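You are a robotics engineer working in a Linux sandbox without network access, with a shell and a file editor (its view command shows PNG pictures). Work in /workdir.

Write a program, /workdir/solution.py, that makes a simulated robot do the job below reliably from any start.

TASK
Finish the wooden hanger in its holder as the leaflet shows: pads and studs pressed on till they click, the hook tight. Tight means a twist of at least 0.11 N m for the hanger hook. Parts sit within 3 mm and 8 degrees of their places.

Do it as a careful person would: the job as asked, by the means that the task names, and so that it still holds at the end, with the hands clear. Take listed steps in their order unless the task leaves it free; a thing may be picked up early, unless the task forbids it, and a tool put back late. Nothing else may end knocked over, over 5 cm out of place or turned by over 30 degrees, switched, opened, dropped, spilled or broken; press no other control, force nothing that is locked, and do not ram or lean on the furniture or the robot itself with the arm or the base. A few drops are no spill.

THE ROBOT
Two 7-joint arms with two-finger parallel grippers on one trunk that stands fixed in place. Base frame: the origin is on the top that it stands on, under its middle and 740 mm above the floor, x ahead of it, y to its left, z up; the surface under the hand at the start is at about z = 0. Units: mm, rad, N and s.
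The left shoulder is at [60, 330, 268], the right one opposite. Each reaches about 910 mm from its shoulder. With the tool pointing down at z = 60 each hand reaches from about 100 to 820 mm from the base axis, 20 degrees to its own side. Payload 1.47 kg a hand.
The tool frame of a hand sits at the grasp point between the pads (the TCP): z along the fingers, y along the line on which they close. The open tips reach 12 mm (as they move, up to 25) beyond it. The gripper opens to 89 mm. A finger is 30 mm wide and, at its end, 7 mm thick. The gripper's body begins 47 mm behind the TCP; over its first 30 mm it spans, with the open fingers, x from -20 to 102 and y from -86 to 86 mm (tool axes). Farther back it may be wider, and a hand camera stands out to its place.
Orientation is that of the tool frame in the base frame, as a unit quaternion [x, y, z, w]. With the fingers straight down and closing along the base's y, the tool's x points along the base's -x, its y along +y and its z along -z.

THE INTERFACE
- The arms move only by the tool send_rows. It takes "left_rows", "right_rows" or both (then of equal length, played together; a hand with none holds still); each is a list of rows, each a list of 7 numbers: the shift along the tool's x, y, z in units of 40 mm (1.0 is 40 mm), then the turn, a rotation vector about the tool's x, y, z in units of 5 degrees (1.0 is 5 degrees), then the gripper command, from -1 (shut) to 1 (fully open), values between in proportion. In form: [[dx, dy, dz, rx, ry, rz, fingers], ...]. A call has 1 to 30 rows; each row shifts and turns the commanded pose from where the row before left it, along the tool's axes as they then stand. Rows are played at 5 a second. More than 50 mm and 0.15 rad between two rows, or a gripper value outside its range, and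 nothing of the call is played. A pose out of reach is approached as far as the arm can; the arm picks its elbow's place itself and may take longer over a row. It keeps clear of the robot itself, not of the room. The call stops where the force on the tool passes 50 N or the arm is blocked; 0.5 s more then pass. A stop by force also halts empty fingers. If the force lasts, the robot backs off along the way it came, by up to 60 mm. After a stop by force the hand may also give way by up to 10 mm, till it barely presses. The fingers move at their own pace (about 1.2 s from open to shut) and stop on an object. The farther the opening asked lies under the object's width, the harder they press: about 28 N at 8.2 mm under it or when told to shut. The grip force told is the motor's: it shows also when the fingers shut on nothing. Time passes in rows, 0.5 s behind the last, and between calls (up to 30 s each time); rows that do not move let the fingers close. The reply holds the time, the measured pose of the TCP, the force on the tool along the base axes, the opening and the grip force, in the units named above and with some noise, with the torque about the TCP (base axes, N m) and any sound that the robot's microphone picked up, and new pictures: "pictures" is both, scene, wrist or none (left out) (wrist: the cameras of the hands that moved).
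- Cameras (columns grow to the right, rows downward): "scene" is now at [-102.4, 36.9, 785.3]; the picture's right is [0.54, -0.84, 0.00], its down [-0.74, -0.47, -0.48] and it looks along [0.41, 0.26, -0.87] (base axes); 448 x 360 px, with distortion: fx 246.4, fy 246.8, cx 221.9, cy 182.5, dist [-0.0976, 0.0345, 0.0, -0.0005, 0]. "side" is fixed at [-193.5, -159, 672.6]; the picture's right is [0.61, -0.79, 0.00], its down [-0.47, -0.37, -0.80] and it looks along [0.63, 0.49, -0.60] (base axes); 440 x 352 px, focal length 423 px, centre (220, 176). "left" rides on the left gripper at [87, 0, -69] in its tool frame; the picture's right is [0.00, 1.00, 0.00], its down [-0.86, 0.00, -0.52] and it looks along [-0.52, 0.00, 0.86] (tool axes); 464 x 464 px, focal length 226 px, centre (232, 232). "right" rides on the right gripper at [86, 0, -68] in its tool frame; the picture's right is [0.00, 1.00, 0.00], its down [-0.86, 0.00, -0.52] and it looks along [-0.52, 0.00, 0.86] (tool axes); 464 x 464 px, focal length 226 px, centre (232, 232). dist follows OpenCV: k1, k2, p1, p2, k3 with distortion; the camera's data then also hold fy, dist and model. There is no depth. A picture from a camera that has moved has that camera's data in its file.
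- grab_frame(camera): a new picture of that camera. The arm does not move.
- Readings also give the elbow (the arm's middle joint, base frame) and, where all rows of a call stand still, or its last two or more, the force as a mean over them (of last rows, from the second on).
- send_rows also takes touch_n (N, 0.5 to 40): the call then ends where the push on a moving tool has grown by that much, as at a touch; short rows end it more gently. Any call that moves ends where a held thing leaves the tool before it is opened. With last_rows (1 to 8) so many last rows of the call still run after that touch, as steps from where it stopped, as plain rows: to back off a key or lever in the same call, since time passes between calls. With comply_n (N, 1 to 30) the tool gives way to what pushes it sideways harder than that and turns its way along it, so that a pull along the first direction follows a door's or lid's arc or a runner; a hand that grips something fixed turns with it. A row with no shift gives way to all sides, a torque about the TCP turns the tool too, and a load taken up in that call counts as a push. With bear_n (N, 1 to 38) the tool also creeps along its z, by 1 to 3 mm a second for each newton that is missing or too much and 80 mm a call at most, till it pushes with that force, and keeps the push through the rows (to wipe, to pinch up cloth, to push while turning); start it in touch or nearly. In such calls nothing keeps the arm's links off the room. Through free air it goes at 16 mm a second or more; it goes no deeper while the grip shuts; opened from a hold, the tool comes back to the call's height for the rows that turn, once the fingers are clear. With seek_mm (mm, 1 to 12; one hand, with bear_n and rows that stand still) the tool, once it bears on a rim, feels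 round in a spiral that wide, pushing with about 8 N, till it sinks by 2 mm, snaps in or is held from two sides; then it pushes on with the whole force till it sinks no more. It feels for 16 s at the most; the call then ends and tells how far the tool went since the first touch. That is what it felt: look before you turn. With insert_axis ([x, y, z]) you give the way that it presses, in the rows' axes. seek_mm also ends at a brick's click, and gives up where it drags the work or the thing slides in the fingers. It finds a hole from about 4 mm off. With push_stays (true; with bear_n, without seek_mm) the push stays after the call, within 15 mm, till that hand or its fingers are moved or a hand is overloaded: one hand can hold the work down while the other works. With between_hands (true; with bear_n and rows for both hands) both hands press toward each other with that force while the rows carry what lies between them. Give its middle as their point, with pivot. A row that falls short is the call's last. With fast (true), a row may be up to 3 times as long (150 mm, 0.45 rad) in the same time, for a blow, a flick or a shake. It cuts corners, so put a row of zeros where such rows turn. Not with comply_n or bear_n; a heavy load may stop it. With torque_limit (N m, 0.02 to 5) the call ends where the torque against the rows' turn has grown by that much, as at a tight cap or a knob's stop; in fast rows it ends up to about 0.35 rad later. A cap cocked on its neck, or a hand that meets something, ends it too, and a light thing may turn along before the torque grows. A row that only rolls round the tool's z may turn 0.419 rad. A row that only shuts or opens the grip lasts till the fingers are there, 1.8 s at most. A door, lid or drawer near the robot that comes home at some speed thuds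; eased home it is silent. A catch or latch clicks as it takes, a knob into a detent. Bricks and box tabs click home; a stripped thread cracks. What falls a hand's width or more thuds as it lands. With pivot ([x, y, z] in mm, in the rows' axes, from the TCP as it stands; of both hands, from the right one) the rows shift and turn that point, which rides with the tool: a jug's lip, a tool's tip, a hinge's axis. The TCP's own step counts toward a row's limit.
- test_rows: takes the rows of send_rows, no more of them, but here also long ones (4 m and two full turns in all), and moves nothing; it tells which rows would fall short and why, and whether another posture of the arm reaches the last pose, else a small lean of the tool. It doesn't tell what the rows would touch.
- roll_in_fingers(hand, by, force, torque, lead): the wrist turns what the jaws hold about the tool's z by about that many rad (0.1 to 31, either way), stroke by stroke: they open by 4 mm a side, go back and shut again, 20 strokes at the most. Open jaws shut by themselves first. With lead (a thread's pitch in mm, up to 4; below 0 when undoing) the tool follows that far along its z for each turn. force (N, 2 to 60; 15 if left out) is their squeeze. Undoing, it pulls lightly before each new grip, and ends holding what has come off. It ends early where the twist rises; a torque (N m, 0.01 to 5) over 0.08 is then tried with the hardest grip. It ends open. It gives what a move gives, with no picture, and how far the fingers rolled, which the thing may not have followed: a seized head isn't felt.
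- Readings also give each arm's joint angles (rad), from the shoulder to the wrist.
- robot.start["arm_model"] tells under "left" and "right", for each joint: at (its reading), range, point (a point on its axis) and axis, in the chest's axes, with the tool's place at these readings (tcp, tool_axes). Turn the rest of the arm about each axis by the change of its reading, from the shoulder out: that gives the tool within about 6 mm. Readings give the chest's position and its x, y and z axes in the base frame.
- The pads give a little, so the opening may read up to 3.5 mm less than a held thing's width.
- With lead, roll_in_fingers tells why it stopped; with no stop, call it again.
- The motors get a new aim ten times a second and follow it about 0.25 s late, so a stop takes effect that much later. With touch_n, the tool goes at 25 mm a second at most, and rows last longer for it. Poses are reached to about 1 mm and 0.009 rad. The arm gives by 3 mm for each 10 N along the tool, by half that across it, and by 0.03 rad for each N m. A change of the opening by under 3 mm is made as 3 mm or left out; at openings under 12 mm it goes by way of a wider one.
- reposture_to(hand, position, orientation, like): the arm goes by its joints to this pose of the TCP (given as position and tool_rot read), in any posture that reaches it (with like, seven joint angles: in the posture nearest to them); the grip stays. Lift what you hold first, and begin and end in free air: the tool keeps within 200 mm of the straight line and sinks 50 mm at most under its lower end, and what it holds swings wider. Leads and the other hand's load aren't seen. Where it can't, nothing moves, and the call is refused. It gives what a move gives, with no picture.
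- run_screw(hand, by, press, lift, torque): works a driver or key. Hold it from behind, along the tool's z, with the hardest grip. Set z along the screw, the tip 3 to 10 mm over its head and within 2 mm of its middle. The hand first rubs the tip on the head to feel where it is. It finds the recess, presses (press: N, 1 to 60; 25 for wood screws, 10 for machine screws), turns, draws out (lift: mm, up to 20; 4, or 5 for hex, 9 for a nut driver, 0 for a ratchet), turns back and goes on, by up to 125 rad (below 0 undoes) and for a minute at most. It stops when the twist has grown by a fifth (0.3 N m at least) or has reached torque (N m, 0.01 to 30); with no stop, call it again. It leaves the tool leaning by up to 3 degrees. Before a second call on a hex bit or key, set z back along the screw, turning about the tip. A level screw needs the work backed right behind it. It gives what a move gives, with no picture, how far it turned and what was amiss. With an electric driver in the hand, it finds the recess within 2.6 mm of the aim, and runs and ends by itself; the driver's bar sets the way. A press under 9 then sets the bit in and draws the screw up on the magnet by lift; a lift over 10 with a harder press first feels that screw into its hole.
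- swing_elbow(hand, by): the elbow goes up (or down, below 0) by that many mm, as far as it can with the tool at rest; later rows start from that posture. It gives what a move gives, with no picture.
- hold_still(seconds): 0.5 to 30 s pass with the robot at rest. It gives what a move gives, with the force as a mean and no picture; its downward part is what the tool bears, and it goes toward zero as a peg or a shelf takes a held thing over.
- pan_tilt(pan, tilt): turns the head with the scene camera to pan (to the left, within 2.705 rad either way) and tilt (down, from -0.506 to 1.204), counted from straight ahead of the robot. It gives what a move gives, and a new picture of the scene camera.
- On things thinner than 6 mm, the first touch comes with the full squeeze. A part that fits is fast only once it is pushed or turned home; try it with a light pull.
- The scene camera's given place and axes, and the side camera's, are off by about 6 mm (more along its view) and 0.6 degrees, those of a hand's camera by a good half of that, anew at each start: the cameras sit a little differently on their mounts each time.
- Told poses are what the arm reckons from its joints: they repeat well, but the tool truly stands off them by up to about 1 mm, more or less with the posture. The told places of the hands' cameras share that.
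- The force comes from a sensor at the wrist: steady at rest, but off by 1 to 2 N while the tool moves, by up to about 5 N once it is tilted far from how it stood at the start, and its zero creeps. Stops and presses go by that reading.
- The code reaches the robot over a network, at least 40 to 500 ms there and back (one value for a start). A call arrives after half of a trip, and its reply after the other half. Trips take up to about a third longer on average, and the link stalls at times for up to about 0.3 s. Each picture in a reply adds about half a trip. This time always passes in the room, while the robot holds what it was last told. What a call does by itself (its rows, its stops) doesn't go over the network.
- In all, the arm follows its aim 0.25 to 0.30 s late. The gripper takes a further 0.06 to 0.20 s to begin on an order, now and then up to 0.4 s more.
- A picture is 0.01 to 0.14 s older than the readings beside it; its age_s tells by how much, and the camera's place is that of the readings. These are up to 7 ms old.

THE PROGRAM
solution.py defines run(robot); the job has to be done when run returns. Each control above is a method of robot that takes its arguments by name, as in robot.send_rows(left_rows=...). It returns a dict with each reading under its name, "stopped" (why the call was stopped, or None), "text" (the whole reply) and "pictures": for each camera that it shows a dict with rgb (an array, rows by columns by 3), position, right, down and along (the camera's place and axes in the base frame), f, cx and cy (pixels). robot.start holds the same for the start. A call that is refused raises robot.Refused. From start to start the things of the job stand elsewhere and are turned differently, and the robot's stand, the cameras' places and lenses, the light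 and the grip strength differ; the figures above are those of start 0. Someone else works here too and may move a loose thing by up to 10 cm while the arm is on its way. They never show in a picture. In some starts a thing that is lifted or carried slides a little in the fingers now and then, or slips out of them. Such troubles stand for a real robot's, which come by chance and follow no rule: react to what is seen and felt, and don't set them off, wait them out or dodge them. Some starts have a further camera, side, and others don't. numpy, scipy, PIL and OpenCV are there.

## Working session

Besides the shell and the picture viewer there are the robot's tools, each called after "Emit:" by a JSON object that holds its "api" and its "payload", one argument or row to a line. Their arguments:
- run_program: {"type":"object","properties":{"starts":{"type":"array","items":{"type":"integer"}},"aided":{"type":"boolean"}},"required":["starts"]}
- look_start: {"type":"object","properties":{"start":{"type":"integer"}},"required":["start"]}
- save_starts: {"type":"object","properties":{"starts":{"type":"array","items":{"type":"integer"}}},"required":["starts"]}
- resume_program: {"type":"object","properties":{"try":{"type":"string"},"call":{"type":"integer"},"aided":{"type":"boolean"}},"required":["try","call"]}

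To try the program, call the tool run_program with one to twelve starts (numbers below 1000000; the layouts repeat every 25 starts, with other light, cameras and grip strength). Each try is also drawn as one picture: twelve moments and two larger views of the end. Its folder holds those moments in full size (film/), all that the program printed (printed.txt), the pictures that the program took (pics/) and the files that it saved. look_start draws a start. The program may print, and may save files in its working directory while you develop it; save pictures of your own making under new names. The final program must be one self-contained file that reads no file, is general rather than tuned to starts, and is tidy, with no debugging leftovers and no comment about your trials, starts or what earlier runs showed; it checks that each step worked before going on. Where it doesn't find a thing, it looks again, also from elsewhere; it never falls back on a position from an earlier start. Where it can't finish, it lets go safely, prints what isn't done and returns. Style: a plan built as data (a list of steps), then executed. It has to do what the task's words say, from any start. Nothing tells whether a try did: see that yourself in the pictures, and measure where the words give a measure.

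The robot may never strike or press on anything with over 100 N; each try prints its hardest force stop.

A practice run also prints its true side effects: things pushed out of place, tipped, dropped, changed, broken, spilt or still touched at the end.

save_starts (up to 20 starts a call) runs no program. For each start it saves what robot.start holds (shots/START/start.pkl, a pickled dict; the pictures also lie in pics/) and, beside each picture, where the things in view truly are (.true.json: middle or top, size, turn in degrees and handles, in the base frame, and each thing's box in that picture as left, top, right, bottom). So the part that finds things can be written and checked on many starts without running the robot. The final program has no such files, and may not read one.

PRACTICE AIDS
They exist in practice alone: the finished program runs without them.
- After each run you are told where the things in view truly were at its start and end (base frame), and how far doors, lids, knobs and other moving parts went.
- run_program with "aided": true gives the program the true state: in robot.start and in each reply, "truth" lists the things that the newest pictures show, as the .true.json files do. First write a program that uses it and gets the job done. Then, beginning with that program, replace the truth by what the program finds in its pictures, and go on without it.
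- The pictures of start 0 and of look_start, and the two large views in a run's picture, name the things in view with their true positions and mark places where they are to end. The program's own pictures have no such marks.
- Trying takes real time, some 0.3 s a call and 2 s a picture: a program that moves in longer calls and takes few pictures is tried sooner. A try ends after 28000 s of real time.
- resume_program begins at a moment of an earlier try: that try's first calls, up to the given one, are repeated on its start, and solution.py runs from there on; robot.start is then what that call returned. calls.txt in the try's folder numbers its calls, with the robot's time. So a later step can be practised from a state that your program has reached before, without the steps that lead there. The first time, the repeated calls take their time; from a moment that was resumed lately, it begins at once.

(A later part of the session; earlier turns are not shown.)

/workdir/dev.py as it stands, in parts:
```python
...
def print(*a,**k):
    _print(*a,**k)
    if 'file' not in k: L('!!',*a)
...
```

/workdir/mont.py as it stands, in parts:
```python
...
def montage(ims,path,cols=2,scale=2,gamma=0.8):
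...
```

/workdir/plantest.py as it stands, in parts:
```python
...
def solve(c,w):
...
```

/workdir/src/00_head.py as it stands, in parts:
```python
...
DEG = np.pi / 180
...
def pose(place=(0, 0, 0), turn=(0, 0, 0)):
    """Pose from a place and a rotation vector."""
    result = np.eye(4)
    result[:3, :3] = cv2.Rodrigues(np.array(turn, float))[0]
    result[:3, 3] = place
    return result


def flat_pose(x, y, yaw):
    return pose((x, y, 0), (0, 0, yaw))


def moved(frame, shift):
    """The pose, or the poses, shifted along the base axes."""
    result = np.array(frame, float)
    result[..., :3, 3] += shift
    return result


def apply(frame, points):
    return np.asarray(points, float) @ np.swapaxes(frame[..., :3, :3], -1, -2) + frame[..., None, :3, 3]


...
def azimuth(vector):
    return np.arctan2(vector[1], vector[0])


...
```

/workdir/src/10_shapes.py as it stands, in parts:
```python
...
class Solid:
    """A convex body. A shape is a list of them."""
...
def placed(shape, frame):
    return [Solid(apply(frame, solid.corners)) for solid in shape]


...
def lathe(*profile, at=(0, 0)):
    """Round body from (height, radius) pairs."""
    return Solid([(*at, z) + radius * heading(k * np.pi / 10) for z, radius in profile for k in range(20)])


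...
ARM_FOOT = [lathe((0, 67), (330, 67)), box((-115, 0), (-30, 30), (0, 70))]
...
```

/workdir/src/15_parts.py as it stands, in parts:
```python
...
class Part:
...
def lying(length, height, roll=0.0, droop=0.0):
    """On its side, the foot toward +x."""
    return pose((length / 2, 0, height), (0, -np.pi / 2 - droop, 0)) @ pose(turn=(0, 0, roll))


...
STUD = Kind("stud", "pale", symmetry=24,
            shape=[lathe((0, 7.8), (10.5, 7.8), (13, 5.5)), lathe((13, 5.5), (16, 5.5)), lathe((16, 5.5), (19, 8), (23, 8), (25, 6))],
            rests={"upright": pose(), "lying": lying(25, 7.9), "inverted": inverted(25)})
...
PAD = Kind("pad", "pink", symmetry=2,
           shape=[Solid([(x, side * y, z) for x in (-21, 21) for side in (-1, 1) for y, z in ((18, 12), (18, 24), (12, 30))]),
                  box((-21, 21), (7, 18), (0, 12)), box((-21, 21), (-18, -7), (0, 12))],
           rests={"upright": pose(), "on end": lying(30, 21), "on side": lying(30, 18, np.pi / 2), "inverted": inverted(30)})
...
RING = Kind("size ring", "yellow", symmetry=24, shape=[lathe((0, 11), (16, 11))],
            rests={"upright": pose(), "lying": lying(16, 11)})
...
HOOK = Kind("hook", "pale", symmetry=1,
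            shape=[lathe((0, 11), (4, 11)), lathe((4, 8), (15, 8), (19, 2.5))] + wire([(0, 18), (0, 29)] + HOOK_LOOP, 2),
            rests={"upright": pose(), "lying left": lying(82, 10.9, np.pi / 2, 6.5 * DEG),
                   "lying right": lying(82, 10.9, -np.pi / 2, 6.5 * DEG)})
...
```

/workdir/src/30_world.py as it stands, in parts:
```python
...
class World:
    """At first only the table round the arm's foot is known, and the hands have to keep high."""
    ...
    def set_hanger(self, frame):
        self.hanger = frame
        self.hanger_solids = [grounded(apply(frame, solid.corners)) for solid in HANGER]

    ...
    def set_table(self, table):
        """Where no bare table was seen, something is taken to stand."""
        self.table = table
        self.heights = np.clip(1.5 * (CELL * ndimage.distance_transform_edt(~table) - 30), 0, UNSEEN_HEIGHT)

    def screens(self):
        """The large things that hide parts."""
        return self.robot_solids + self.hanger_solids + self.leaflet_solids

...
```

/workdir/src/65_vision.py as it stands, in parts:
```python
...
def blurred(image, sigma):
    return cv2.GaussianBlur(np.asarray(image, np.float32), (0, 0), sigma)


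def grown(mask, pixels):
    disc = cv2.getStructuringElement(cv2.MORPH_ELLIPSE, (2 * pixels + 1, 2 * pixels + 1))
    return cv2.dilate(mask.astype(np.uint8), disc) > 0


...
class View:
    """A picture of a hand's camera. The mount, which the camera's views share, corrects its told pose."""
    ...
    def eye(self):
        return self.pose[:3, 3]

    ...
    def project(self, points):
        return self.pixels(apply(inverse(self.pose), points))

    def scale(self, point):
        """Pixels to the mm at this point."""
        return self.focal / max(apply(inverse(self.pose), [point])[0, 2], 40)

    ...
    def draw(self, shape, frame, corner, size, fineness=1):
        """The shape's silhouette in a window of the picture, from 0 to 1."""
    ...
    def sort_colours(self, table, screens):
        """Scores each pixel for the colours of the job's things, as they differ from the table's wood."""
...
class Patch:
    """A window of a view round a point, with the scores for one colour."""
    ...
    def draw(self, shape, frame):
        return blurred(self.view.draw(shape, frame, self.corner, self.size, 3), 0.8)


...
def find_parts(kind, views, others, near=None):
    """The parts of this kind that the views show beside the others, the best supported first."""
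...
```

```bash
cd /workdir && cat src/30_world.py src/40_kinematics.py src/50_planner.py; cat dev.py lib.py truthlib.py ed.py build.sh
```

```text
# ---------------------------------------------------------------- what is known of the table

CELL = 5.0
GRID = np.stack(np.meshgrid(np.arange(-250, 800, CELL), np.arange(-400, 950, CELL), [0.0], indexing="ij"), -1)[:, :, 0]
UNSURVEYED_HEIGHT = 280.0
UNSEEN_HEIGHT = 90.0


def on_grid(values, points):
    """Looks up a map over the table at these points."""
    cells = np.rint((points[..., :2] - GRID[0, 0, :2]) / CELL)
    cells = np.clip(cells, 0, np.array(values.shape) - 1).astype(int)
    return values[cells[..., 0], cells[..., 1]]


class World:
    """At first only the table round the arm's foot is known, and the hands have to keep high."""

    def __init__(self, robot_solids, foot):
        self.robot_solids = robot_solids
        self.hanger = None
        self.hanger_solids, self.leaflet_solids, self.kept_out = [], [], []
        self.parts = []
        self.table = (np.linalg.norm(GRID - foot, axis=2) < 300) & (GRID[..., 0] > foot[0])
        self.heights = np.full(GRID.shape[:2], UNSURVEYED_HEIGHT)

    def set_hanger(self, frame):
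        self.hanger = frame
        self.hanger_solids = [grounded(apply(frame, solid.corners)) for solid in HANGER]

    def set_leaflet(self, frame):
        self.leaflet_solids = [grounded(apply(frame, corners_of(LEAFLET)))]
        self.kept_out = placed(BEHIND_LEAFLET, frame)

    def set_table(self, table):
        """Where no bare table was seen, something is taken to stand."""
        self.table = table
        self.heights = np.clip(1.5 * (CELL * ndimage.distance_transform_edt(~table) - 30), 0, UNSEEN_HEIGHT)

    def screens(self):
        """The large things that hide parts."""
        return self.robot_solids + self.hanger_solids + self.leaflet_solids

    def obstacles(self, without=()):
        parts = [grounded(part.corners) for part in self.parts if part not in without]
        return self.hanger_solids + self.leaflet_solids + self.kept_out + parts

    def clearance(self, points, radii, solids, most=10.0):
        """The smallest gap, up to most, between each row of balls and these solids or the ground."""
        gaps = np.minimum(most, 4 * (points[..., 2] - radii + 5 - on_grid(self.heights, points)))
        radii = np.broadcast_to(radii, gaps.shape)
        low, high = (points - radii[..., None]).min(1), (points + radii[..., None]).max(1)
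        for solid in solids:
            rows = np.flatnonzero((np.maximum(low - solid.middle, solid.middle - high) < solid.half + most).all(1))
            near = np.nonzero((np.abs(points[rows] - solid.middle) - solid.half).max(2) < radii[rows] + most)
            near = rows[near[0]], near[1]
            gaps[near] = np.minimum(gaps[near], solid.distance(points[near]) - radii[near])
        return gaps.min(1)

    def free_spots(self, part):
        """Points on the bare table with room round them for this part and the fingers."""
        room = 35 + part.kind.height / 2
        inside = CELL * ndimage.distance_transform_edt(self.table) > room + 15
        spots = GRID[::7, ::7][inside[::7, ::7]]
        gaps = np.min([solid.distance(spots) for solid in self.obstacles([part]) + self.robot_solids], axis=0)
        return spots[gaps > room]


# ---------------------------------------------------------------- the arm's reach

ARM_RADII = np.array([75, 70, 70, 72, 78])
JOINT_MARGINS = np.array([0.2, 0.2, 0.2, 0.015, 0.2, 0.2, 0.15])
SAFE_HEIGHT = 330.0
EASY_RADIUS = 260.0


class Chain:
    """Kinematics of one arm, for many postures at once.

    A stance gives a tool pose by its radius and bearing from the arm's foot, its height,
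    its yaw counted from that bearing, and its pitch.
    """

    def __init__(self, model, chest):
        self.rest = np.array(model["at"])
        self.low, self.high = np.array(model["range"]).T
        self.points = apply(chest, model["point"])
        self.axes = unit(np.array(model["axis"]) @ chest[:3, :3].T)
        self.foot = self.points[0] * (1, 1, 0)
        self.tool = chest @ pose(model["tcp"], Rotation.from_matrix(np.array(model["tool_axes"]).T).as_rotvec())
        self.twists = np.zeros((7, 4, 4))
        for twist, axis, point in zip(self.twists, self.axes, self.points):
            twist[:3, :3] = np.cross(np.eye(3), axis)
            twist[:3, 3] = -twist[:3, :3] @ point

    def stances(self, tools):
        x, y, z = np.moveaxis(tools[..., :3, 3] - self.foot, -1, 0)
        bearing = np.arctan2(y, x)
        yaw = np.arctan2(tools[..., 0, 1], -tools[..., 1, 1])
        pitch = np.arctan2(-tools[..., 2, 0], -tools[..., 2, 2])
        return np.stack([np.hypot(x, y), bearing, z, wrap(yaw - bearing), pitch], -1)

    def tools(self, stances):
        radius, bearing, z, yaw, pitch = np.reshape(stances, (-1, 5)).T
        tools = np.tile(np.eye(4), (len(z), 1, 1))
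        tools[:, :3, :3] = Rotation.from_euler("ZXY", np.c_[bearing + yaw, np.full(len(z), np.pi), -pitch]).as_matrix()
        tools[:, :3, 3] = self.foot + np.c_[radius * np.cos(bearing), radius * np.sin(bearing), z]
        return tools.reshape(*np.shape(stances)[:-1], 4, 4)

    def effort(self, tool, tools):
        """A rough measure of how far the arm has to go from one pose to others."""
        return np.linalg.norm((self.stances(tools) - self.stances(tool)) * (0.003, 1, 0.003, 0.4, 0.6), axis=-1)

    def forward(self, angles):
        """Tool poses, and a point on each joint's axis with its direction."""
        frame = np.eye(4)
        points, axes = [], []
        for change, twist, point, axis in zip((angles - self.rest).T, self.twists, self.points, self.axes):
            change = change[:, None, None]
            frame = frame @ (np.eye(4) + np.sin(change) * twist + (1 - np.cos(change)) * (twist @ twist))
            points.append(frame[:, :3, :3] @ point + frame[:, :3, 3])
            axes.append(frame[:, :3, :3] @ axis)
        return frame @ self.tool, np.stack(points, 1), np.stack(axes, 1)

    def solve(self, goals, angles, rounds):
        """Postures near the given ones that reach the goals, and how far they missed in the last round."""
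        for _ in range(rounds):
            tools, points, axes = self.forward(angles)
            turn = Rotation.from_matrix(goals[:, :3, :3] @ np.swapaxes(tools[:, :3, :3], 1, 2)).as_rotvec()
            error = np.hstack([(goals[:, :3, 3] - tools[:, :3, 3]) / 250, turn])
            slope = np.concatenate([np.cross(axes, tools[:, None, :3, 3] - points) / 250, axes], 2)
            step = (slope @ np.linalg.solve(np.swapaxes(slope, 1, 2) @ slope + 1e-3 * np.eye(6), error[..., None]))[..., 0]
            step /= np.maximum(1, np.abs(step).max(1, keepdims=True) / 0.4)
            angles = np.clip(angles + step, self.low, self.high)
        return angles, 250 * np.linalg.norm(error, axis=1)

    def postures(self, tools):
        """The elbow-up postures for these tool poses, and which of them are in reach."""
        goals = self.stances(tools)
        sense = np.sign(self.axes[0, 2])
        angles = np.tile([0, -0.55, 0, 2.55, 0, 1.15, 0], (len(goals), 1))
        angles[:, 0], angles[:, 6] = sense * goals[:, 1], -sense * np.clip(goals[:, 3], -2.9, 2.9)
        starts = self.stances(self.forward(angles)[0])
        for share in np.linspace(0.2, 1, 5):
            angles, _ = self.solve(self.tools(starts + share * (goals - starts)), angles, 2)
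        angles, miss = self.solve(tools, angles, 4)
        return angles, miss < 0.5

    def links(self, angles):
        """Middles of the balls that cover the arm from the elbow to the wrist."""
        points = self.forward(angles)[1]
        return np.linspace(points[:, 3], points[:, 5], len(ARM_RADII), axis=1)


class Space:
    """Where an arm can go among the things on the table, with these balls (tool frame) for its hand and load."""

    def __init__(self, chain, world, without=()):
        self.chain, self.world, self.solids = chain, world, world.obstacles(without)

    def hand_gaps(self, tools, cover):
        return self.world.clearance(apply(tools, cover[:, :3]), cover[:, 3], self.solids + self.world.robot_solids)

    def arm_gaps(self, angles):
        return self.world.clearance(self.chain.links(angles), ARM_RADII, self.solids)

    def ease(self, tools, cover):
        """From 0 to 1 for poses that are barely to easily reached; below 0 for those that are not."""
        ease = self.hand_gaps(tools, cover) / 10
        for lift in (0, HOVER):
            left = np.flatnonzero(ease > 0)
            if len(left):
                angles, reached = self.chain.postures(moved(tools[left], lift * UP))
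                slack = (np.minimum(angles - self.chain.low, self.chain.high - angles) - JOINT_MARGINS).min(1)
                margins = [ease[left], self.arm_gaps(angles) / 10, 6 * slack, 4 * (angles[:, 5] - 0.15)]
                ease[left] = np.where(reached, np.min(margins, axis=0), -1)
        return ease

    def route(self, start, angles, goal, cover, floor=0.0):
        """The lowest clear way between two poses, crossing no lower than floor, as a pose for each row; or None."""
        first, last = self.chain.stances(start), self.chain.stances(goal)
        lowest = max(floor, min(first[2], last[2]))
        margin = min(6, *self.hand_gaps(np.array([start, goal]), cover)) - 0.5
        for height in [lowest] + [z for z in (110, 150, 190, 240, 290, SAFE_HEIGHT + 40) if z > lowest + 10]:
            ends = [np.array([*end[:2], max(end[2], height), *end[3:]]) for end in (first, last)]
            eased = [np.array([max(end[0], EASY_RADIUS), *end[1:4], 0]) for end in ends]
            for middle in ([], [(eased[0] + eased[1]) / 2], eased):
                tools = self.between([first, ends[0], *middle, ends[1], last])
                if self.hand_gaps(tools, cover).min() > margin and self.followed(tools, angles):
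                    return tools
        return None

    def between(self, stances):
        steps = [stances[:1]]
        for first, second in zip(stances, stances[1:]):
            change = second - first
            length = np.linalg.norm(change[:3] * (1, max(first[0], second[0]), 1))
            count = np.ceil(max(length / 24, np.hypot(change[1] + change[3], change[4]) / 0.12))
            steps.append(np.linspace(first, second, int(count) + 1)[1:])
        return self.chain.tools(np.vstack(steps))

    def followed(self, tools, angles):
        """Whether the arm, starting from these angles, can follow the poses and stays clear."""
        track = [angles[None]]
        for tool in tools:
            angles, miss = self.chain.solve(tool[None], track[-1], 3)
            if miss[0] > 2:
                return False
            track.append(angles)
        return self.arm_gaps(np.vstack(track)).min() > min(0, self.arm_gaps(track[0])[0] - 1)


# ---------------------------------------------------------------- choosing the next move for a part

HOVER = 55.0


@dataclass
class Move:
    part: Part
    grip: Grip
    target: np.ndarray      # the part's place afterwards: on the table, or its home on the hanger

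    @property
    def pick(self):
        return self.part.place @ self.grip.tool

    @property
    def drop(self):
        return self.target @ self.grip.tool_after


def release_opening(kind, grip):
    """The hook's loop has to pass between the fingers that stood it up."""
    return 72 if kind is HOOK and grip.purpose == TURN else grip.width + 20


def loaded_balls(part, grip):
    """Balls that cover the hand with this part in it."""
    held = inverse(grip.tool) @ part.kind.rests[part.rest]
    load = [(*apply(held, [solid.middle])[0], np.linalg.norm(solid.half)) for solid in part.kind.shape]
    return np.vstack([hand_balls(grip.width), load])


class Planner:
    """Plans for one arm's chain. Parts are left where the chain of the fitting arm can go on with them."""

    def __init__(self, chain, fitter, world):
        self.chain, self.fitter, self.world = chain, fitter, world
        self.failures = []      # grips that did not work out; others are tried first

    def clearing_move(self, part, tool):
        """Shifts another part that is in the way."""
        others = [other for other in self.world.parts if other is not part and not other.fitted]
        for other in sorted(others, key=lambda other: np.linalg.norm(other.middle - part.middle)):
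            if self.usable(part, Space(self.chain, self.world, [part, other]), tool):
                move = self.next_move(other, tool, away_from=part.middle)
                if move:
                    return move
        return None

    def next_move(self, part, tool, home=None, away_from=None):
        """Fits the part if it can; else turns it, or shifts it to where there is room. Without a home it only shifts."""
        space = Space(self.chain, self.world, [part])
        grips = self.usable(part, space, tool)
        for purpose in (SHIFT,) if home is None else (FIT, TURN, SHIFT):
            for grip in [grip for grip in grips if grip.purpose == purpose][:6]:
                targets = self.homes(part, grip, space, home) if purpose == FIT else self.spots(part, grip, space, away_from)
                for target in itertools.islice(targets, 3):
                    move = Move(part, grip, target)
                    start, goal = moved(move.pick, HOVER * UP), moved(move.drop, HOVER * UP)
                    if space.route(start, self.chain.postures(start[None])[0][0], goal, loaded_balls(part, grip)) is not None:
                        return move
        return None

    @staticmethod
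    def grip_ease(space, place, grips):
        ease = np.zeros(len(grips))
        for width, opening in {(grip.width, grip.opening) for grip in grips}:
            alike = [k for k, grip in enumerate(grips) if (grip.width, grip.opening) == (width, opening)]
            tools = place @ np.array([grips[k].tool for k in alike])
            over_table = on_grid(space.world.table, apply(tools, [(0, 0, 20)])[:, 0])
            ease[alike] = over_table * space.ease(tools, np.vstack([hand_balls(opening), hand_balls(width)]))
        return ease

    def usable(self, part, space, tool):
        """The grips that can be had where the part is, the best first."""
        grips = part.kind.grips[part.rest]
        ease = self.grip_ease(space, part.place, grips)
        costs = np.array([grip.cost + 2 * self.failures.count(grip) for grip in grips]) - 3 * np.sqrt(np.abs(ease))
        costs += 0.3 * self.chain.effort(tool, part.place @ np.array([grip.tool for grip in grips]))
        return [grips[k] for k in np.argsort(costs) if ease[k] > 0]

    def homes(self, part, grip, space, home):
        """The turns of the part in its home that the hand can bring it to, best with the camera over the nearer end."""
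        targets = np.array([home @ flat_pose(0, 0, k * 2 * np.pi / part.kind.symmetry) for k in range(part.kind.symmetry)])
        tools = targets @ grip.tool_after
        ease = space.ease(tools, hand_balls(release_opening(part.kind, grip)))
        outward = unit((home[:3, 3] - self.world.hanger[:3, 3]) * (1, 1, 0))
        costs = 0.2 * self.chain.effort(part.place @ grip.tool, tools) - ease - tools[:, :3, 0] @ outward
        costs -= 10 * np.abs(tools[:, :3, 0] @ home[:3, 0])
        return (targets[k] for k in np.argsort(costs) if ease[k] > 0)

    def spots(self, part, grip, space, away_from):
        """Places on the table, the nearest first, where this grip can leave the part ready for its next move."""
        spots = self.world.free_spots(part)
        radii = np.linalg.norm(spots - self.fitter.foot, axis=1)
        spots = spots[(radii > 230) & (radii < 560)]
        if away_from is not None:
            spots = spots[np.linalg.norm(spots - away_from, axis=1) > 160]
        spots = spots[np.argsort(np.linalg.norm(spots - part.middle, axis=1))][:120]
        onward = [other for other in part.kind.grips[grip.rest_after] if other.purpose != SHIFT][::2]
        cover, later = hand_balls(release_opening(part.kind, grip)), Space(self.fitter, self.world, [part])
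        for k in range(0, len(spots), 8):
            targets = np.array([pose(spot, (0, 0, yaw * DEG)) for spot in spots[k:k + 8] for yaw in ALL_ROUND])
            tools = targets @ grip.tool_after
            ease = space.ease(tools, cover)
            for index in np.argsort(self.chain.effort(part.place @ grip.tool, tools)):
                if ease[index] > 0.9 and all(
                        self.grip_ease(later, targets[index] @ flat_pose(0, 0, yaw), onward).max() > 0.9 for yaw in (-0.25, 0, 0.25)):
                    yield targets[index]



# ======================= development wrapper (not part of the final program)
import pickle,time,traceback
np.set_printoptions(suppress=True,linewidth=220,precision=1)
_log=[None]; _n=[0]; _job=[None]
def L(*a): print(*a,file=_log[0],flush=True)
_print=print
def print(*a,**k):
    _print(*a,**k)
    if 'file' not in k: L('!!',*a)
def _fp(T): return np.r_[T[:2,3],azimuth(T[:,0])/DEG]
def _d(c,t): s=c.stances(t); return f'r{s[0]:.0f}b{s[1]/DEG:.0f}z{s[2]:.0f}y{s[3]/DEG:.0f}p{s[4]/DEG:.0f}'
def _wrap(cls,name,after=None,before=None):
    f=getattr(cls,name)
    def g(self,*a,**k):
        if before: before(self,*a,**k)
        r=f(self,*a,**k)
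        if after: after(self,r,*a,**k)
        return r
    setattr(cls,name,g)
def _tr(arm,kind,near):
    T=[t for t in arm.reading.get('truth',[]) if t['name'].split()[-1]==kind.name.split()[-1]]
    t=min(T,key=lambda t:np.linalg.norm(t['centre']-near),default=None)
    return (t['centre'],t['yaw'],t['tilt']) if t else ''
def _shot(self,view):
    j=_job[0]; w=self.world; ld=j.worker.load or j.helper.load; view.n=_n[0]
    pickle.dump(dict(self.arm.reading,mount=self.mount.copy(),hanger=w.hanger,table=np.packbits(w.table),leaf=[s.corners for s in w.leaflet_solids],parts=[(p.kind.name,p.rest,p.place,p.fitted) for p in w.parts],
        load=ld and (ld.part.kind.name,ld.part.rest,ld.grip.tool,ld.drop)),open(f'snap{_n[0]:03d}.pkl','wb')); _n[0]+=1
    if ld: L('  held',view.n,self.arm.tool[:3,3],self.arm.opening,_tr(self.arm,ld.part.kind,self.arm.tool[:3,3]))
_wrap(Eyes,'shoot',_shot)
_wrap(Eyes,'learn_table',lambda s,r:(L('hanger',_fp(s.world.hanger),[(t['centre'],t['yaw']) for t in s.arm.reading.get('truth',[]) if 'wooden' in t['name']],'mount',s.mount[:3,3],(turn_between(np.eye(4),s.mount)/DEG).round(2).tolist())))
_wrap(Eyes,'gather_parts',lambda s,r,v:L('parts',[x.n for x in v],*[f'{p.kind.name} {p.rest} {_fp(p.place).round()} {p.support:.2f};' for p in s.world.parts if not p.fitted]))
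_wrap(Eyes,'find_again',lambda s,r,p,v,near:L(' see',[x.n for x in v],r,p.kind.name,p.rest,_fp(p.place),round(p.support,2),_tr(s.arm,p.kind,p.middle)))
_wrap(Hand,'take',before=lambda s,m:L(f't={s.arm.reading["time_s"]}',s.arm.side,['FIT','TURN','SHIFT'][m.grip.purpose],m.part.kind.name,_d(s.arm.chain,m.pick),'w',m.grip.width,m.grip.opening,'->',_d(s.arm.chain,m.drop),_fp(m.target)))
def _played(s,r,poses,pictures='none',**o):
    R=s.reading; ld=_job[0].worker.load
    if r or 'bear_n' in o or 'heard' in R or 'out of reach' in R['text']:
        ref=ld.drop if ld else poses[-1]
        L('   ',o,(s.tool-ref)[:3,3]@(_job[0].world.hanger[:3,:3] if ld else np.eye(3)),'F',s.read('wrist_force'),'o',s.opening,R.get('heard',''),(r or '')[:60].replace('the force on the tool changed by as much as was asked','touch'),'REACH' if 'out of reach' in R['text'] else '')
_wrap(Arm,'play',_played)
_wrap(Arm,'reposture',lambda s,r,g:L('  reposture',s.side,r,_d(s.chain,g)))
_wrap(Job,'prepare',before=lambda s:_job.__setitem__(0,s))
_run=run
def run(robot):
    _log[0]=open('log.txt','w'); t=time.process_time()
    try: _run(robot)
    except Exception: L(traceback.format_exc()); raise
    L('cpu',round(time.process_time()-t))
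import glob,pickle,time,sys,os
os.environ['OMP_NUM_THREADS']='1';os.environ['OPENBLAS_NUM_THREADS']='1'
for _f in sorted(glob.glob('/workdir/src/*.py'))+['/workdir/truthlib.py']: exec(compile(open(_f).read(),_f,'exec'))
np.set_printoptions(suppress=True,linewidth=200,precision=2)
from mont import montage
KINDS_BY={'ring':RING,'pad':PAD,'stud':STUD,'hook':HOOK}
def true_parts(T):
    out=[]
    for t in T:
        k=KINDS_BY.get(t['name'].split()[-1])
        if not k: continue
        x,y,z=t['centre'];yaw=t['yaw']*DEG; tilt=t['tilt']
        if z>45: continue
        rest='upright'
        if tilt>135: rest='inverted' if k is not RING else 'upright'
        elif tilt>45:
            rest='lying'
            if k is HOOK: rest='lying right' if z>4 else 'flat right'; yaw+=np.pi/2
            if k is PAD: rest='on side'
        out.append(Part(k,rest,flat_pose(x,y,yaw)))
    return out
def true_frames(T):
    H=L=None
    for t in T:
        if 'wooden' in t['name']: H=flat_pose(*t['centre'][:2],t['yaw']*DEG)
        if 'leaflet' in t['name']: L=flat_pose(*t['centre'][:2],t['yaw']*DEG)@pose((0,-96.5,0))
    return H,L
def sub(f,a,b):
    import glob
    f=glob.glob(f'/workdir/src/{f}*')[0] if f[0].isdigit() else f
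    s=open(f).read(); assert s.count(a)==1,(f,a,s.count(a)); open(f,'w').write(s.replace(a,b))
#!/bin/bash
cd /workdir; if [ "$1" = final ]; then cat src/*.py > solution.py; else cat src/*.py dev.py > solution.py; fi; python3 solution.py
```

```bash
cd /workdir; cat plantest.py; cat t.py; head -c 3000 runs/014_start0/log.txt
```

```text
from lib import *
from layouts import layout
def truth(s):
    T=layout(s)
    for f in glob.glob('runs/*/truth.pkl')+glob.glob('runs/*/survey.pkl'):
        if int(f.split('start')[1].split('/')[0])%25==s:
            D=pickle.load(open(f,'rb')); D=sum([r['truth'] for r in D],[]) if 'survey' in f else D
            T+=[t for t in D if 'wooden' in t['name'] or 'leaflet' in t['name'] or 'blue' in t['name']]; break
    return T
def make(s):
    st=pickle.load(open(f'shots/{s}/start.pkl','rb')); c=Chain(st['arm_model']['left'],pose(st['chest position']))
    T=truth(s); H,L=true_frames(T)
    if H is None and L is None: H=flat_pose(420,330,-np.pi/2)
    if H is None: H=L@pose((0,-70,0))
    if L is None: L=H@pose((0,80,0))
    w=World(placed(ARM_FOOT,pose(c.foot))); w.set_hanger(H); w.set_leaflet(L); w.parts=true_parts(T)
    G=apply(inverse(L),GRID.reshape(-1,3)).reshape(GRID.shape)
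    edge=max(660,max(p.middle[1] for p in w.parts)+30)
    tab=(GRID[...,0]>-30)&(GRID[...,1]<edge)&(G[...,1]<200)&~((G[...,1]>0)&(abs(G[...,0])<210))
    for t in T:
        if 'blue' in t['name']: tab&=np.linalg.norm(GRID-t['centre'],axis=-1)>120
    w.set_table(tab); return c,w
def homes(H): return [(STUD,H@pose((-67,0,78))),(STUD,H@pose((67,0,78))),(PAD,H@pose((-124,0,38))),(PAD,H@pose((124,0,38))),(RING,H@pose((0,0,110))),(HOOK,H@pose((0,0,129)))]
def desc(c,t):
    s=c.stances(t); return f'r{s[0]:.0f}y{s[3]/DEG:.0f}p{s[4]/DEG:.0f}'
def solve(c,w):
    pl=Planner(c,w); tool=c.tools(np.array([300,0,300,0,0])); log=[]; good=True
    for kind,home in homes(w.hanger):
        for it in range(6):
            cand=sorted([p for p in w.parts if p.kind is kind and not p.fitted],key=lambda p:(p.rest!='upright',np.linalg.norm(p.middle-home[:3,3])))
            m=next(filter(None,(pl.next_move(p,home,tool) for p in cand)),None)
            if not m: log.append(f'**NO {kind.name} {cand[0].middle[:2].round()}**'); cand[0].fitted=True; cand[0].place=home; good=False; break
            g=m.grip
            if g.purpose==SHIFT: log.append(f'{m.part.kind.name[-4:]}({desc(c,m.pick)}w{g.width}o{g.opening})')
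            else: log.append('FT'[g.purpose])
            m.part.place,m.part.rest,tool=m.target,g.rest_after,m.drop
            if g.purpose==FIT: m.part.fitted=True; break
    return good,log
if __name__=='__main__':
    for s in map(int,sys.argv[1:]) if sys.argv[1:] else range(25):
        t=time.time(); print(s,' '.join(solve(*make(s))[1]),round(time.time()-t))
def views_of(R,mount):
    out=[]
    for r in R:
        q=r.get('st',r); side=list(r['pictures'])[0]; p=r['pictures'][side]
        if 'left_position' in q: T=pose(q[side+'_position'],Rotation.from_quat(q[side+'_tool_rot']).as_rotvec())
        else:
            C=pose(p['position']);C[:3,:3]=np.c_[p['right'],p['down'],p['along']]; K=pose((85.8,.3,-70.5)); K[:3,:3]=np.array([[0,1,0],[-.856,0,-.517],[-.517,0,.856]]).T; T=C@inverse(K)
        out.append(View(p,T,q.get(side+'_opening',88.8),mount))
    return out
def fp(T): return np.r_[T[:2,3],azimuth(T[:,0])/DEG]
from plantest import *
I=[]
import lib
_b=best_placement
def bp(*a): r=_b(*a); print('merit',r[1]); return r
lib.best_placement=bp
for s,R in [(0,[pickle.load(open(f'runs/004_start0/snap{i:02d}.pkl','rb')) for i in range(15)]),(10,[pickle.load(open(f'runs/011_start10/snap{i:02d}.pkl','rb')) for i in range(10)])]+[(s,pickle.load(open(f'runs/013_start{s}/survey.pkl','rb'))) for s in (6,9)]:
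    t=time.time(); mount=np.eye(4); V=views_of(R,mount); w=World(placed(ARM_FOOT,pose((60,330,0))))
    for v in V: v.sort_colours((np.linalg.norm(GRID-(60,330,0),axis=2)<300)&(GRID[...,0]>40),w.screens())
    H=find_hanger(V); H2=fit_hanger(V,H,w.screens(),[10,10,.05,3,3,3,.01,.01,.01],(4,2.5,1.5,1)); w.set_hanger(H2)
    L=find_leaflet(V,w); L=true_frames(truth(s))[1] if L is None else L; w.set_leaflet(L); w.set_table(find_table(V,w)); TH,TL=true_frames(truth(s)+R[-1].get('truth',[]))
    print(s,fp(H),fp(H2),fp(TH),'mount',mount[:3,3],turn_between(np.eye(4),mount)/DEG,'leaf',fp(inverse(TL)@L),round(time.time()-t,1))
    for v in V: v.sort_colours(w.table,w.screens())
    for k,n in((PAD,2),(RING,1),(HOOK,1),(STUD,2)):
        t=time.time(); F=find_parts(k,V,w.parts); w.parts+=F[:n]
        print('  ',k.name,round(time.time()-t,1),*[(p.rest,min((fp(inverse(q.place)@p.place) for q in true_parts(truth(s)) if q.kind is k),key=lambda e:np.hypot(*e[:2])).round(1).tolist(),round(float(p.support),2)) for p in F[:n+1]])
    I.append(np.dstack([w.table*255,table_map(V,'wood',screens=w.screens())*255,w.heights*2]).astype('u1')[::-1,::-1])
montage(I,'v/a.png',4,1.5,1)
parts [0, 1, 2, 3, 4, 5, 6] pad upright [245. 374. 104.] 0.90; pad upright [332. 386.  32.] 0.90; size ring upright [332. 133.   7.] 0.90; hook lying right [ 381.  226. -134.] 0.74; stud lying [204. 101. 104.] 0.89; stud lying [293. 222.  -6.] 0.87;
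hanger [ 447.7  190.5 -104. ] [([448.0, 189.0, 75.0], -104.0)] mount [-1.   0.2 -1.2] [0.65, -0.14, -0.6]
 see [11, 12] True stud lying [294.3 222.2  -6. ] 0.86 ([294.0, 221.0, 8.0], -5.0, 89)
t=105.8 left SHIFT stud r258b-25z26y19p-0 w 16 34 -> r471b-47z26y62p-0 [380. -15.  15.]
 see [11, 12, 13] True stud lying [293.2 222.   -5.7] 0.85 ([294.0, 221.0, 8.0], -5.0, 89)
    {'touch_n': 2.5} [ 0.2  0.5 -0.1] F [-0.3  0.3 -0.3] o 16.0  stopped in row 7 (left hand): the force on the tool changed  
 see [14, 15] True stud lying [380.6 -18.1  16.8] 0.93 ([382.0, -19.0, 8.0], -67.0, 87)
t=150.4 left TURN stud r465b-49z27y66p-60 w 16 38 -> r451b-48z32y78p30 [345. -15.  30.]
 see [14, 15, 16] True stud lying [380.5 -17.9  16.6] 0.92 ([382.0, -19.0, 8.0], -67.0, 87)
    {'touch_n': 2.5} [-2.   1.   1.3] F [-0.1  0.5  0.2] o 15.7  stopped in row 7 (left hand): the force on the tool changed  
 see [17, 18] True stud inverted [346.2 -13.6  -0.2] 0.87 ([347.0, -15.0, 13.0], 9.0, 0)
t=192.9 left TURN stud r432b-53z27y52p-60 w 16 38 -> r460b-55z32y70p30 [310. -50.  15.]
 see [17, 18, 19] True stud inverted [345.9 -13.4   7.2] 0.89 ([347.0, -15.0, 13.0], 9.0, 0)
    {'touch_n': 2.5} [-0.   1.2  0.6] F [-0.3 -0.1  0.1] o 15.2  stopped in row 8 (left hand): the force on the tool changed  
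 see [20, 21] True stud lying [ 310.3  -48.8 -157.6] 0.83 ([311.0, -51.0, 8.0], 95.0, 89)
t=234.7 left SHIFT stud r454b-57z26y79p-0 w 16 34 -> r504b-56z26y-64p-0 [345. -85.  60.]
 see [20, 21, 22] True stud lying [ 310.4  -50.2 -171.6] 0.83 ([311.0, -51.0, 8.0], 95.0, 89)
!! press on the left stud: the stud is not turned as it seemed to be
 see [20, 21, 22] True stud lying [ 310.4  -50.2 -171.6] 0.83 ([311.0, -51.0, 8.0], 95.0, 89)
t=242.3 left SHIFT stud r455b-57z26y-115p-0 w 16 34 -> r467b-63z26y-72p-0 [ 275.  -85. -135.]
 see [21, 22, 23] True stud lying [ 311.5  -49.7 -164.7] 0.87 ([311.0, -51.0, 8.0], 95.0, 89)
    {'touch_n': 2.5} [ 0.2 -0.  -0.3] F [-0.3  0.   0.3] o 15.7  stopped in row 8 (left hand): the force on the tool changed  
 see [24, 25] True stud lying [ 275.5  -85.2 -134.7] 0.9 ([275.0, -87.0, 8.0], 127.0, 87)
t=285.0 left TURN stud r462b-60z27y-74p-60 w 16 38 -> r459b-59z32y-76p30 [ 310.  -50. -135.]
 see [24, 25, 26] True stud lying [ 275.6  -85.2 -135.3] 0.91 ([275.0, -87.0, 8.0], 127.0, 87)
    {'touch_n': 2.5} [ 0.9 -0.7  1. ] F [-0.5 -0.2 -0.3] o 15.7  stopped in row 7 (left hand): the force on the tool changed  
 see [27, 28] True stud inverted [308.6 -50.2  -0.6] 0.88 ([309.0, -52.0, 13.0], 67.0, 0)
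t=325.7 left TURN stud r442b-59z27y59p-60 w 16 38 -> r474b-61z32y61p30 [275. -85.   0.]
 see [27, 28, 29] True stud inverted [308.2 -50.2   5. ] 0.89 ([309.0, -52.0, 13.0], 67.0, 0)
    {'touch_n': 2.5} [-0.6  1.2
```

```bash
cd /workdir && cat mont.py && cat > snaps.py <<'EOF'
from lib import *
def fp(T): return np.r_[T[:2,3],azimuth(T[:,0])/DEG]
KN={k.name:k for k in (STUD,PAD,RING,HOOK)}
def rundir(n): return sorted(glob.glob(f'/workdir/runs/{n}*'))[0] if isinstance(n,str) else sorted(glob.glob(f'/workdir/runs/{n:03d}_*'))[0]
def snap(run,i): return pickle.load(open(f'{rundir(run)}/snap{i:03d}.pkl','rb'))
def world_of(r):
    feet=[s for y in (330,-330) for s in placed(ARM_FOOT,pose((60,y,0)))]
    w=World(feet,np.array([60,330,0.]))
    if r['hanger'] is not None:
        w.set_hanger(r['hanger']); w.leaflet_solids=[Solid(c) for c in r['leaf']]
        w.set_table(np.unpackbits(r['table'])[:w.table.size].reshape(w.table.shape)>0)
    w.parts=[Part(KN[n],rest,pl,fitted=f) for n,rest,pl,f in r['parts']]
    return w
def view_of(r,w=None,mount=None):
    side=list(r['pictures'])[0]
    T=pose(r[side+'_position'],Rotation.from_quat(r[side+'_tool_rot']).as_rotvec())
    v=View(r['pictures'][side],T,r[side+'_opening'],r['mount'].copy() if mount is None else mount); v.rgb=r['pictures'][side]['rgb']; v.r=r
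    w=w or world_of(r); v.sort_colours(w.table,w.screens()); return v
def crop(v,point,rad,size=300,draw=(),img=None):
    c=v.project([point])[0]; h=rad*v.scale(point); k=size/(2*h)
    M=np.array([[k,0,size/2-k*c[0]],[0,k,size/2-k*c[1]]])
    im=cv2.warpAffine(v.rgb if img is None else img,M,(size,size),flags=cv2.INTER_CUBIC)
    if im.ndim==2: im=np.dstack([np.clip(im*200+50,0,255).astype('u1')]*3)
    im=np.ascontiguousarray(im)
    for n,(shape,frame) in enumerate(draw):
        m=np.zeros((size,size),'u1')
        for s in shape:
            P=v.project(apply(frame,s.corners))@M[:,:2].T+M[:,2]
            cv2.fillConvexPoly(m,cv2.convexHull(np.rint(P).astype('i4')),255)
        cv2.drawContours(im,cv2.findContours(m,cv2.RETR_LIST,cv2.CHAIN_APPROX_NONE)[0],-1,[(255,0,0),(0,90,255),(0,200,0)][n%3],1)
    return im
EOF
cat > t.py <<'EOF'
from snaps import *
I=[]
for ids in ((17,18,19),(27,28,29),(14,15,16),(20,21,22)):
    V=[view_of(snap(14,i)) for i in ids]
    tr=min([t for v in V for t in v.r['truth'] if 'stud' in t['name']],key=lambda t:np.linalg.norm(np.array(t['centre'])-(330,-40,0)))
    p=find_parts(STUD,V,[],np.array(tr['centre']))[0]
    print(p.rest,fp(p.place),p.support,tr)
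    I+=[crop(v,p.middle,22,260) for v in V]+[crop(v,p.middle,22,260,[(STUD.shape,p.pose)],v.scores['pale']) for v in V]
montage(I,'v/a.png',6,1,1)
EOF
python3 t.py
```

```text
import sys,pickle,numpy as np,cv2
def montage(ims,path,cols=2,scale=2,gamma=0.8):
    ims=[cv2.resize(i,None,fx=scale,fy=scale,interpolation=cv2.INTER_CUBIC) if scale!=1 else i for i in ims]
    h=max(i.shape[0] for i in ims);w=max(i.shape[1] for i in ims)
    rows=(len(ims)+cols-1)//cols
    M=np.zeros((rows*h,cols*w,3),np.uint8)
    for k,i in enumerate(ims): M[(k//cols)*h:(k//cols)*h+i.shape[0],(k%cols)*w:(k%cols)*w+i.shape[1]]=i
    M=(255*(M/255.)**gamma).astype(np.uint8)
    cv2.imwrite(path,M[...,::-1])
inverted [345.93 -13.36   7.21] 0.8895825937176252 {'name': 'strap stud', 'centre': [347.0, -15.0, 13.0], 'size': [16.0, 16.0, 25.0], 'yaw': 9.0, 'tilt': 0, 'foot_top_z': [0.0, 25.0]}
inverted [308.21 -50.18   5.03] 0.8942013841395966 {'name': 'strap stud', 'centre': [309.0, -52.0, 13.0], 'size': [16.0, 16.0, 25.0], 'yaw': 67.0, 'tilt': 0, 'foot_top_z': [0.0, 25.0]}
lying [380.5  -17.92  16.6 ] 0.9219590480178568 {'name': 'strap stud', 'centre': [382.0, -19.0, 8.0], 'size': [16.0, 16.0, 25.0], 'yaw': -67.0, 'tilt': 87, 'foot_top_z': [-3.0, 19.0]}
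lying [ 310.39  -50.18 -171.58] 0.8334666738588749 {'name': 'strap stud', 'centre': [311.0, -51.0, 8.0], 'size': [16.0, 16.0, 25.0], 'yaw': 95.0, 'tilt': 89, 'foot_top_z': [-2.0, 17.0]}
```

View /workdir/v/a.png

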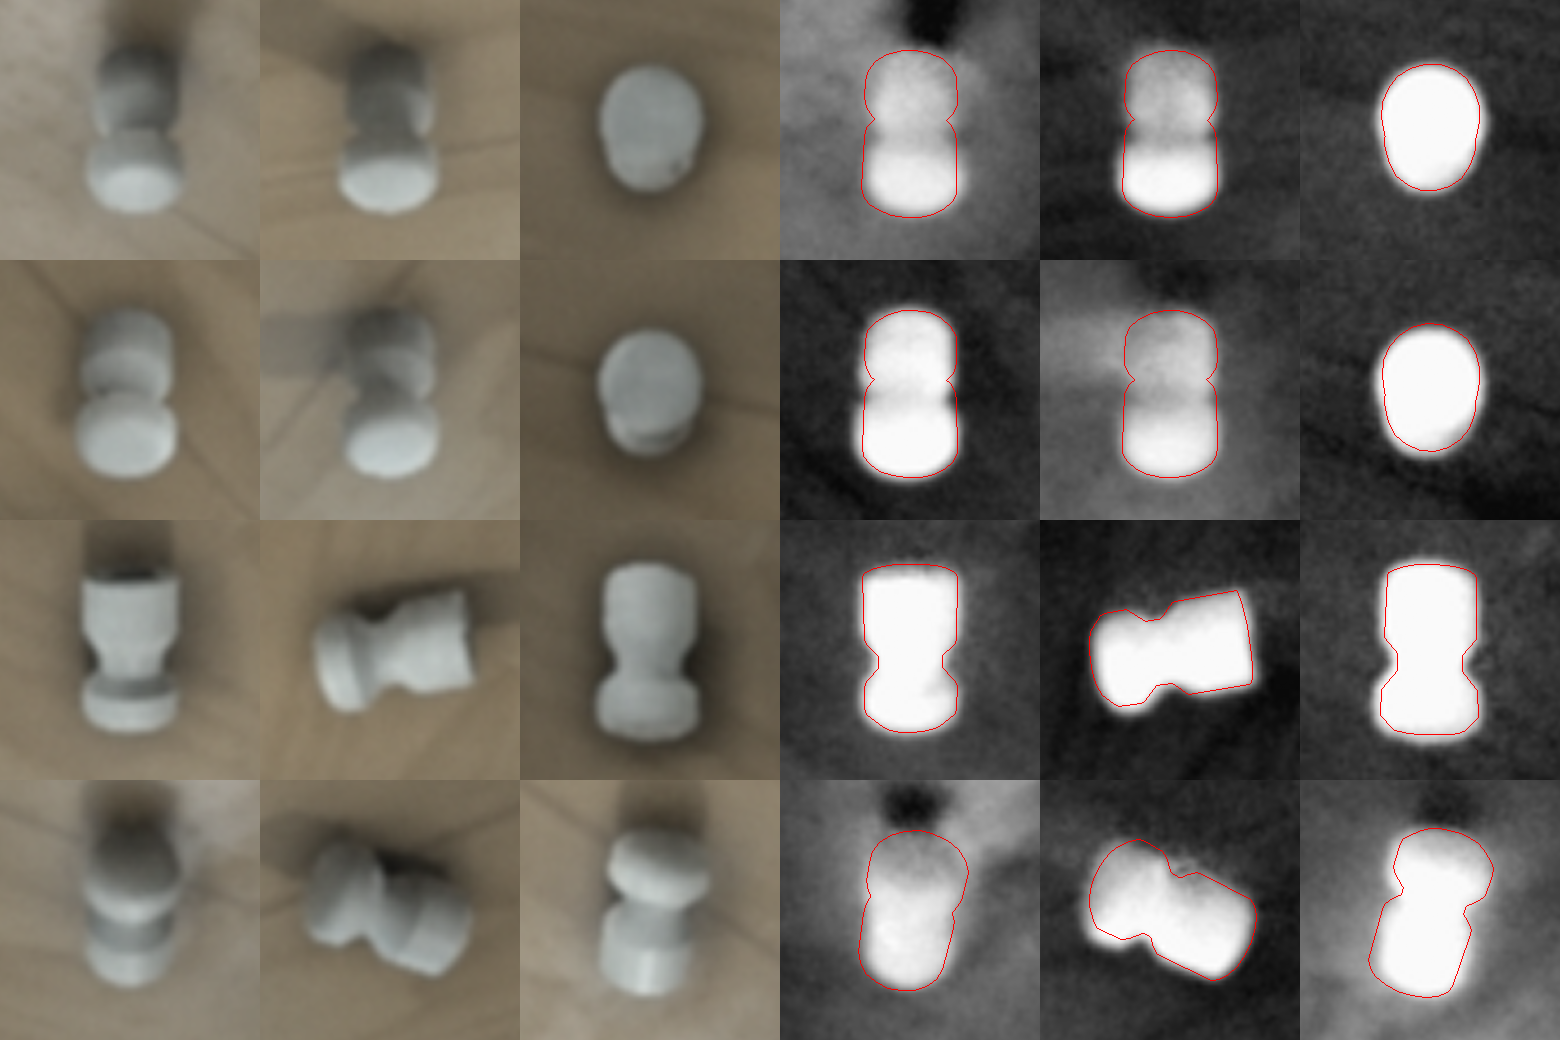

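```bash
cd /workdir && cat > t.py <<'EOF'
from snaps import *
from scipy.optimize import least_squares
G=[((17,18,19),'upright',0),((27,28,29),'upright',0),((36,37,38),'upright',0),((14,15,16),'lying',17),((24,25,26),'lying',-135),((11,12,13),'lying',-5),((20,21,22),'lying',185)]
def shape(q):
    rf,h1,h2,rn,h3,h4,rh,h5,rt=q
    return [lathe((0,rf),(h1,rf),(h2,rn)),lathe((h2-3,rn),(h3,rn)),lathe((h3,rn),(h4,rh),(h5,rh),(25,rt))]
D=[]
for ids,rest,yaw in G:
    V=[view_of(snap(14,i)) for i in ids]
    tr=min([t for v in V for t in v.r['truth'] if 'stud' in t['name']],key=lambda t:np.linalg.norm(np.array(t['centre'])-((330,-40,0) if ids[0]>12 else (294,221,0))))
    c=np.array(tr['centre'])
    for v in V:
        lin=(v.rgb/255.).astype('f4'); 
        # linear mixing score: projection that cancels the wood colour
        p=Patch(v,v.bare,'pale',c,18); 
        wood=np.median(lin[v.bare],0); 
        v.scores['lin']=(lin[...,2]/wood[2]-lin[...,0]/wood[0])/(blurred(lin.mean(2),.7)/wood.mean())/0.35
        D.append((Patch(v,v.bare,'lin',c,18),len(D)//3,c,rest,yaw))
def frames(x):
    for k,(p,g,c,rest,yaw) in enumerate(D):
        lie=pose() if rest=='upright' else lying(25,7.5,droop=-2*DEG)
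        d=x[9+len(G)+2*k:][:2]
        yield p,moved(flat_pose(*c[:2],yaw*DEG+x[9+g]/10)@lie,p.view.pose[:3,:2]@d)
def res(x):
    S=shape(x[:9]); out=[]
    for p,F in frames(x):
        m=blurred(p.view.draw(S,F,p.corner,p.size,8),.8); 
        if not hasattr(p,'near'): p.near=grown(m>.2,5)
        yy,xx=np.nonzero(p.near); a=m[p.near]; xx=(xx-xx.mean())/20; yy=(yy-yy.mean())/20
        A=np.c_[a,a*xx,a*yy,a*xx*xx,a*yy*yy,a*xx*yy,xx,yy,np.ones(len(a))]; b=p.score[p.near]
        out.append(b-A@np.linalg.lstsq(A,b,rcond=None)[0])
    return np.concatenate(out)
x=np.r_[7,9.5,13,4.8,17,19,8,23,6,np.zeros(len(G)+2*len(D))]
for it in range(8):
    r=res(x); J=np.array([(res(x+.25*e)-res(x-.25*e))*2 for e in np.eye(len(x))]).T
    x-=np.linalg.solve(J.T@J+.05*np.eye(len(x)),J.T@r); print(r@r,x[:9+len(G)])
print(x[9+len(G):].reshape(-1,6))
montage([crop(p.view,apply(F,[(0,0,12)])[0],20,220,[(shape(x[:9]),F)]) for p,F in frames(x)],'v/a.png',7,1,.8)
EOF
python3 t.py
```

```text
654.3845330687501 [ 7.55  9.38 12.59  5.37 16.26 18.3   8.17 22.82  6.01  0.23  0.29 -0.07 -0.24  0.02 -0.12  0.46]
347.6294026921231 [ 7.9   9.42 12.76  5.78 15.84 18.22  8.36 22.93  6.25 -0.21  0.32 -0.35 -0.32 -0.05 -0.17  0.97]
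175.73786310790072 [ 8.12  9.32 13.12  5.94 15.66 18.43  8.53 23.01  6.42 -0.2   0.07 -0.27 -0.27 -0.13 -0.19  1.36]
124.95207278410929 [ 8.21  9.2  13.37  5.96 15.41 18.64  8.63 23.02  6.49 -0.02 -0.08 -0.52 -0.21 -0.16 -0.19  1.55]
118.23196697719435 [ 8.23  9.19 13.45  5.94 15.34 18.67  8.64 23.04  6.51  0.38 -0.37 -0.89 -0.22 -0.15 -0.2   1.59]
118.14941698078944 [ 8.23  9.2  13.42  5.94 15.29 18.69  8.64 23.04  6.51  0.47 -0.08 -0.76 -0.21 -0.16 -0.2   1.6 ]
118.12430173326496 [ 8.23  9.18 13.46  5.93 15.26 18.71  8.64 23.04  6.52  0.19  0.03 -0.98 -0.21 -0.16 -0.2   1.6 ]
118.10369361156454 [ 8.24  9.13 13.53  5.91 15.2  18.73  8.64 23.03  6.5   0.06 -0.19 -0.83 -0.21 -0.16 -0.19  1.61]
[[-1.02  0.55 -1.13  1.27 -1.59  1.26]
 [ 1.17  1.58 -0.06  2.2  -1.96  1.65]
 [ 0.51  1.34  0.07  2.01 -1.24  1.48]
 [-1.41  1.58 -0.8  -0.45 -1.73  1.52]
 [ 0.6   1.7  -0.57  0.87  0.52  1.92]
 [ 0.73  0.16  0.81  1.02 -0.5   2.23]
 [-0.64 -0.93 -1.03  0.5  -0.82  0.38]]
```

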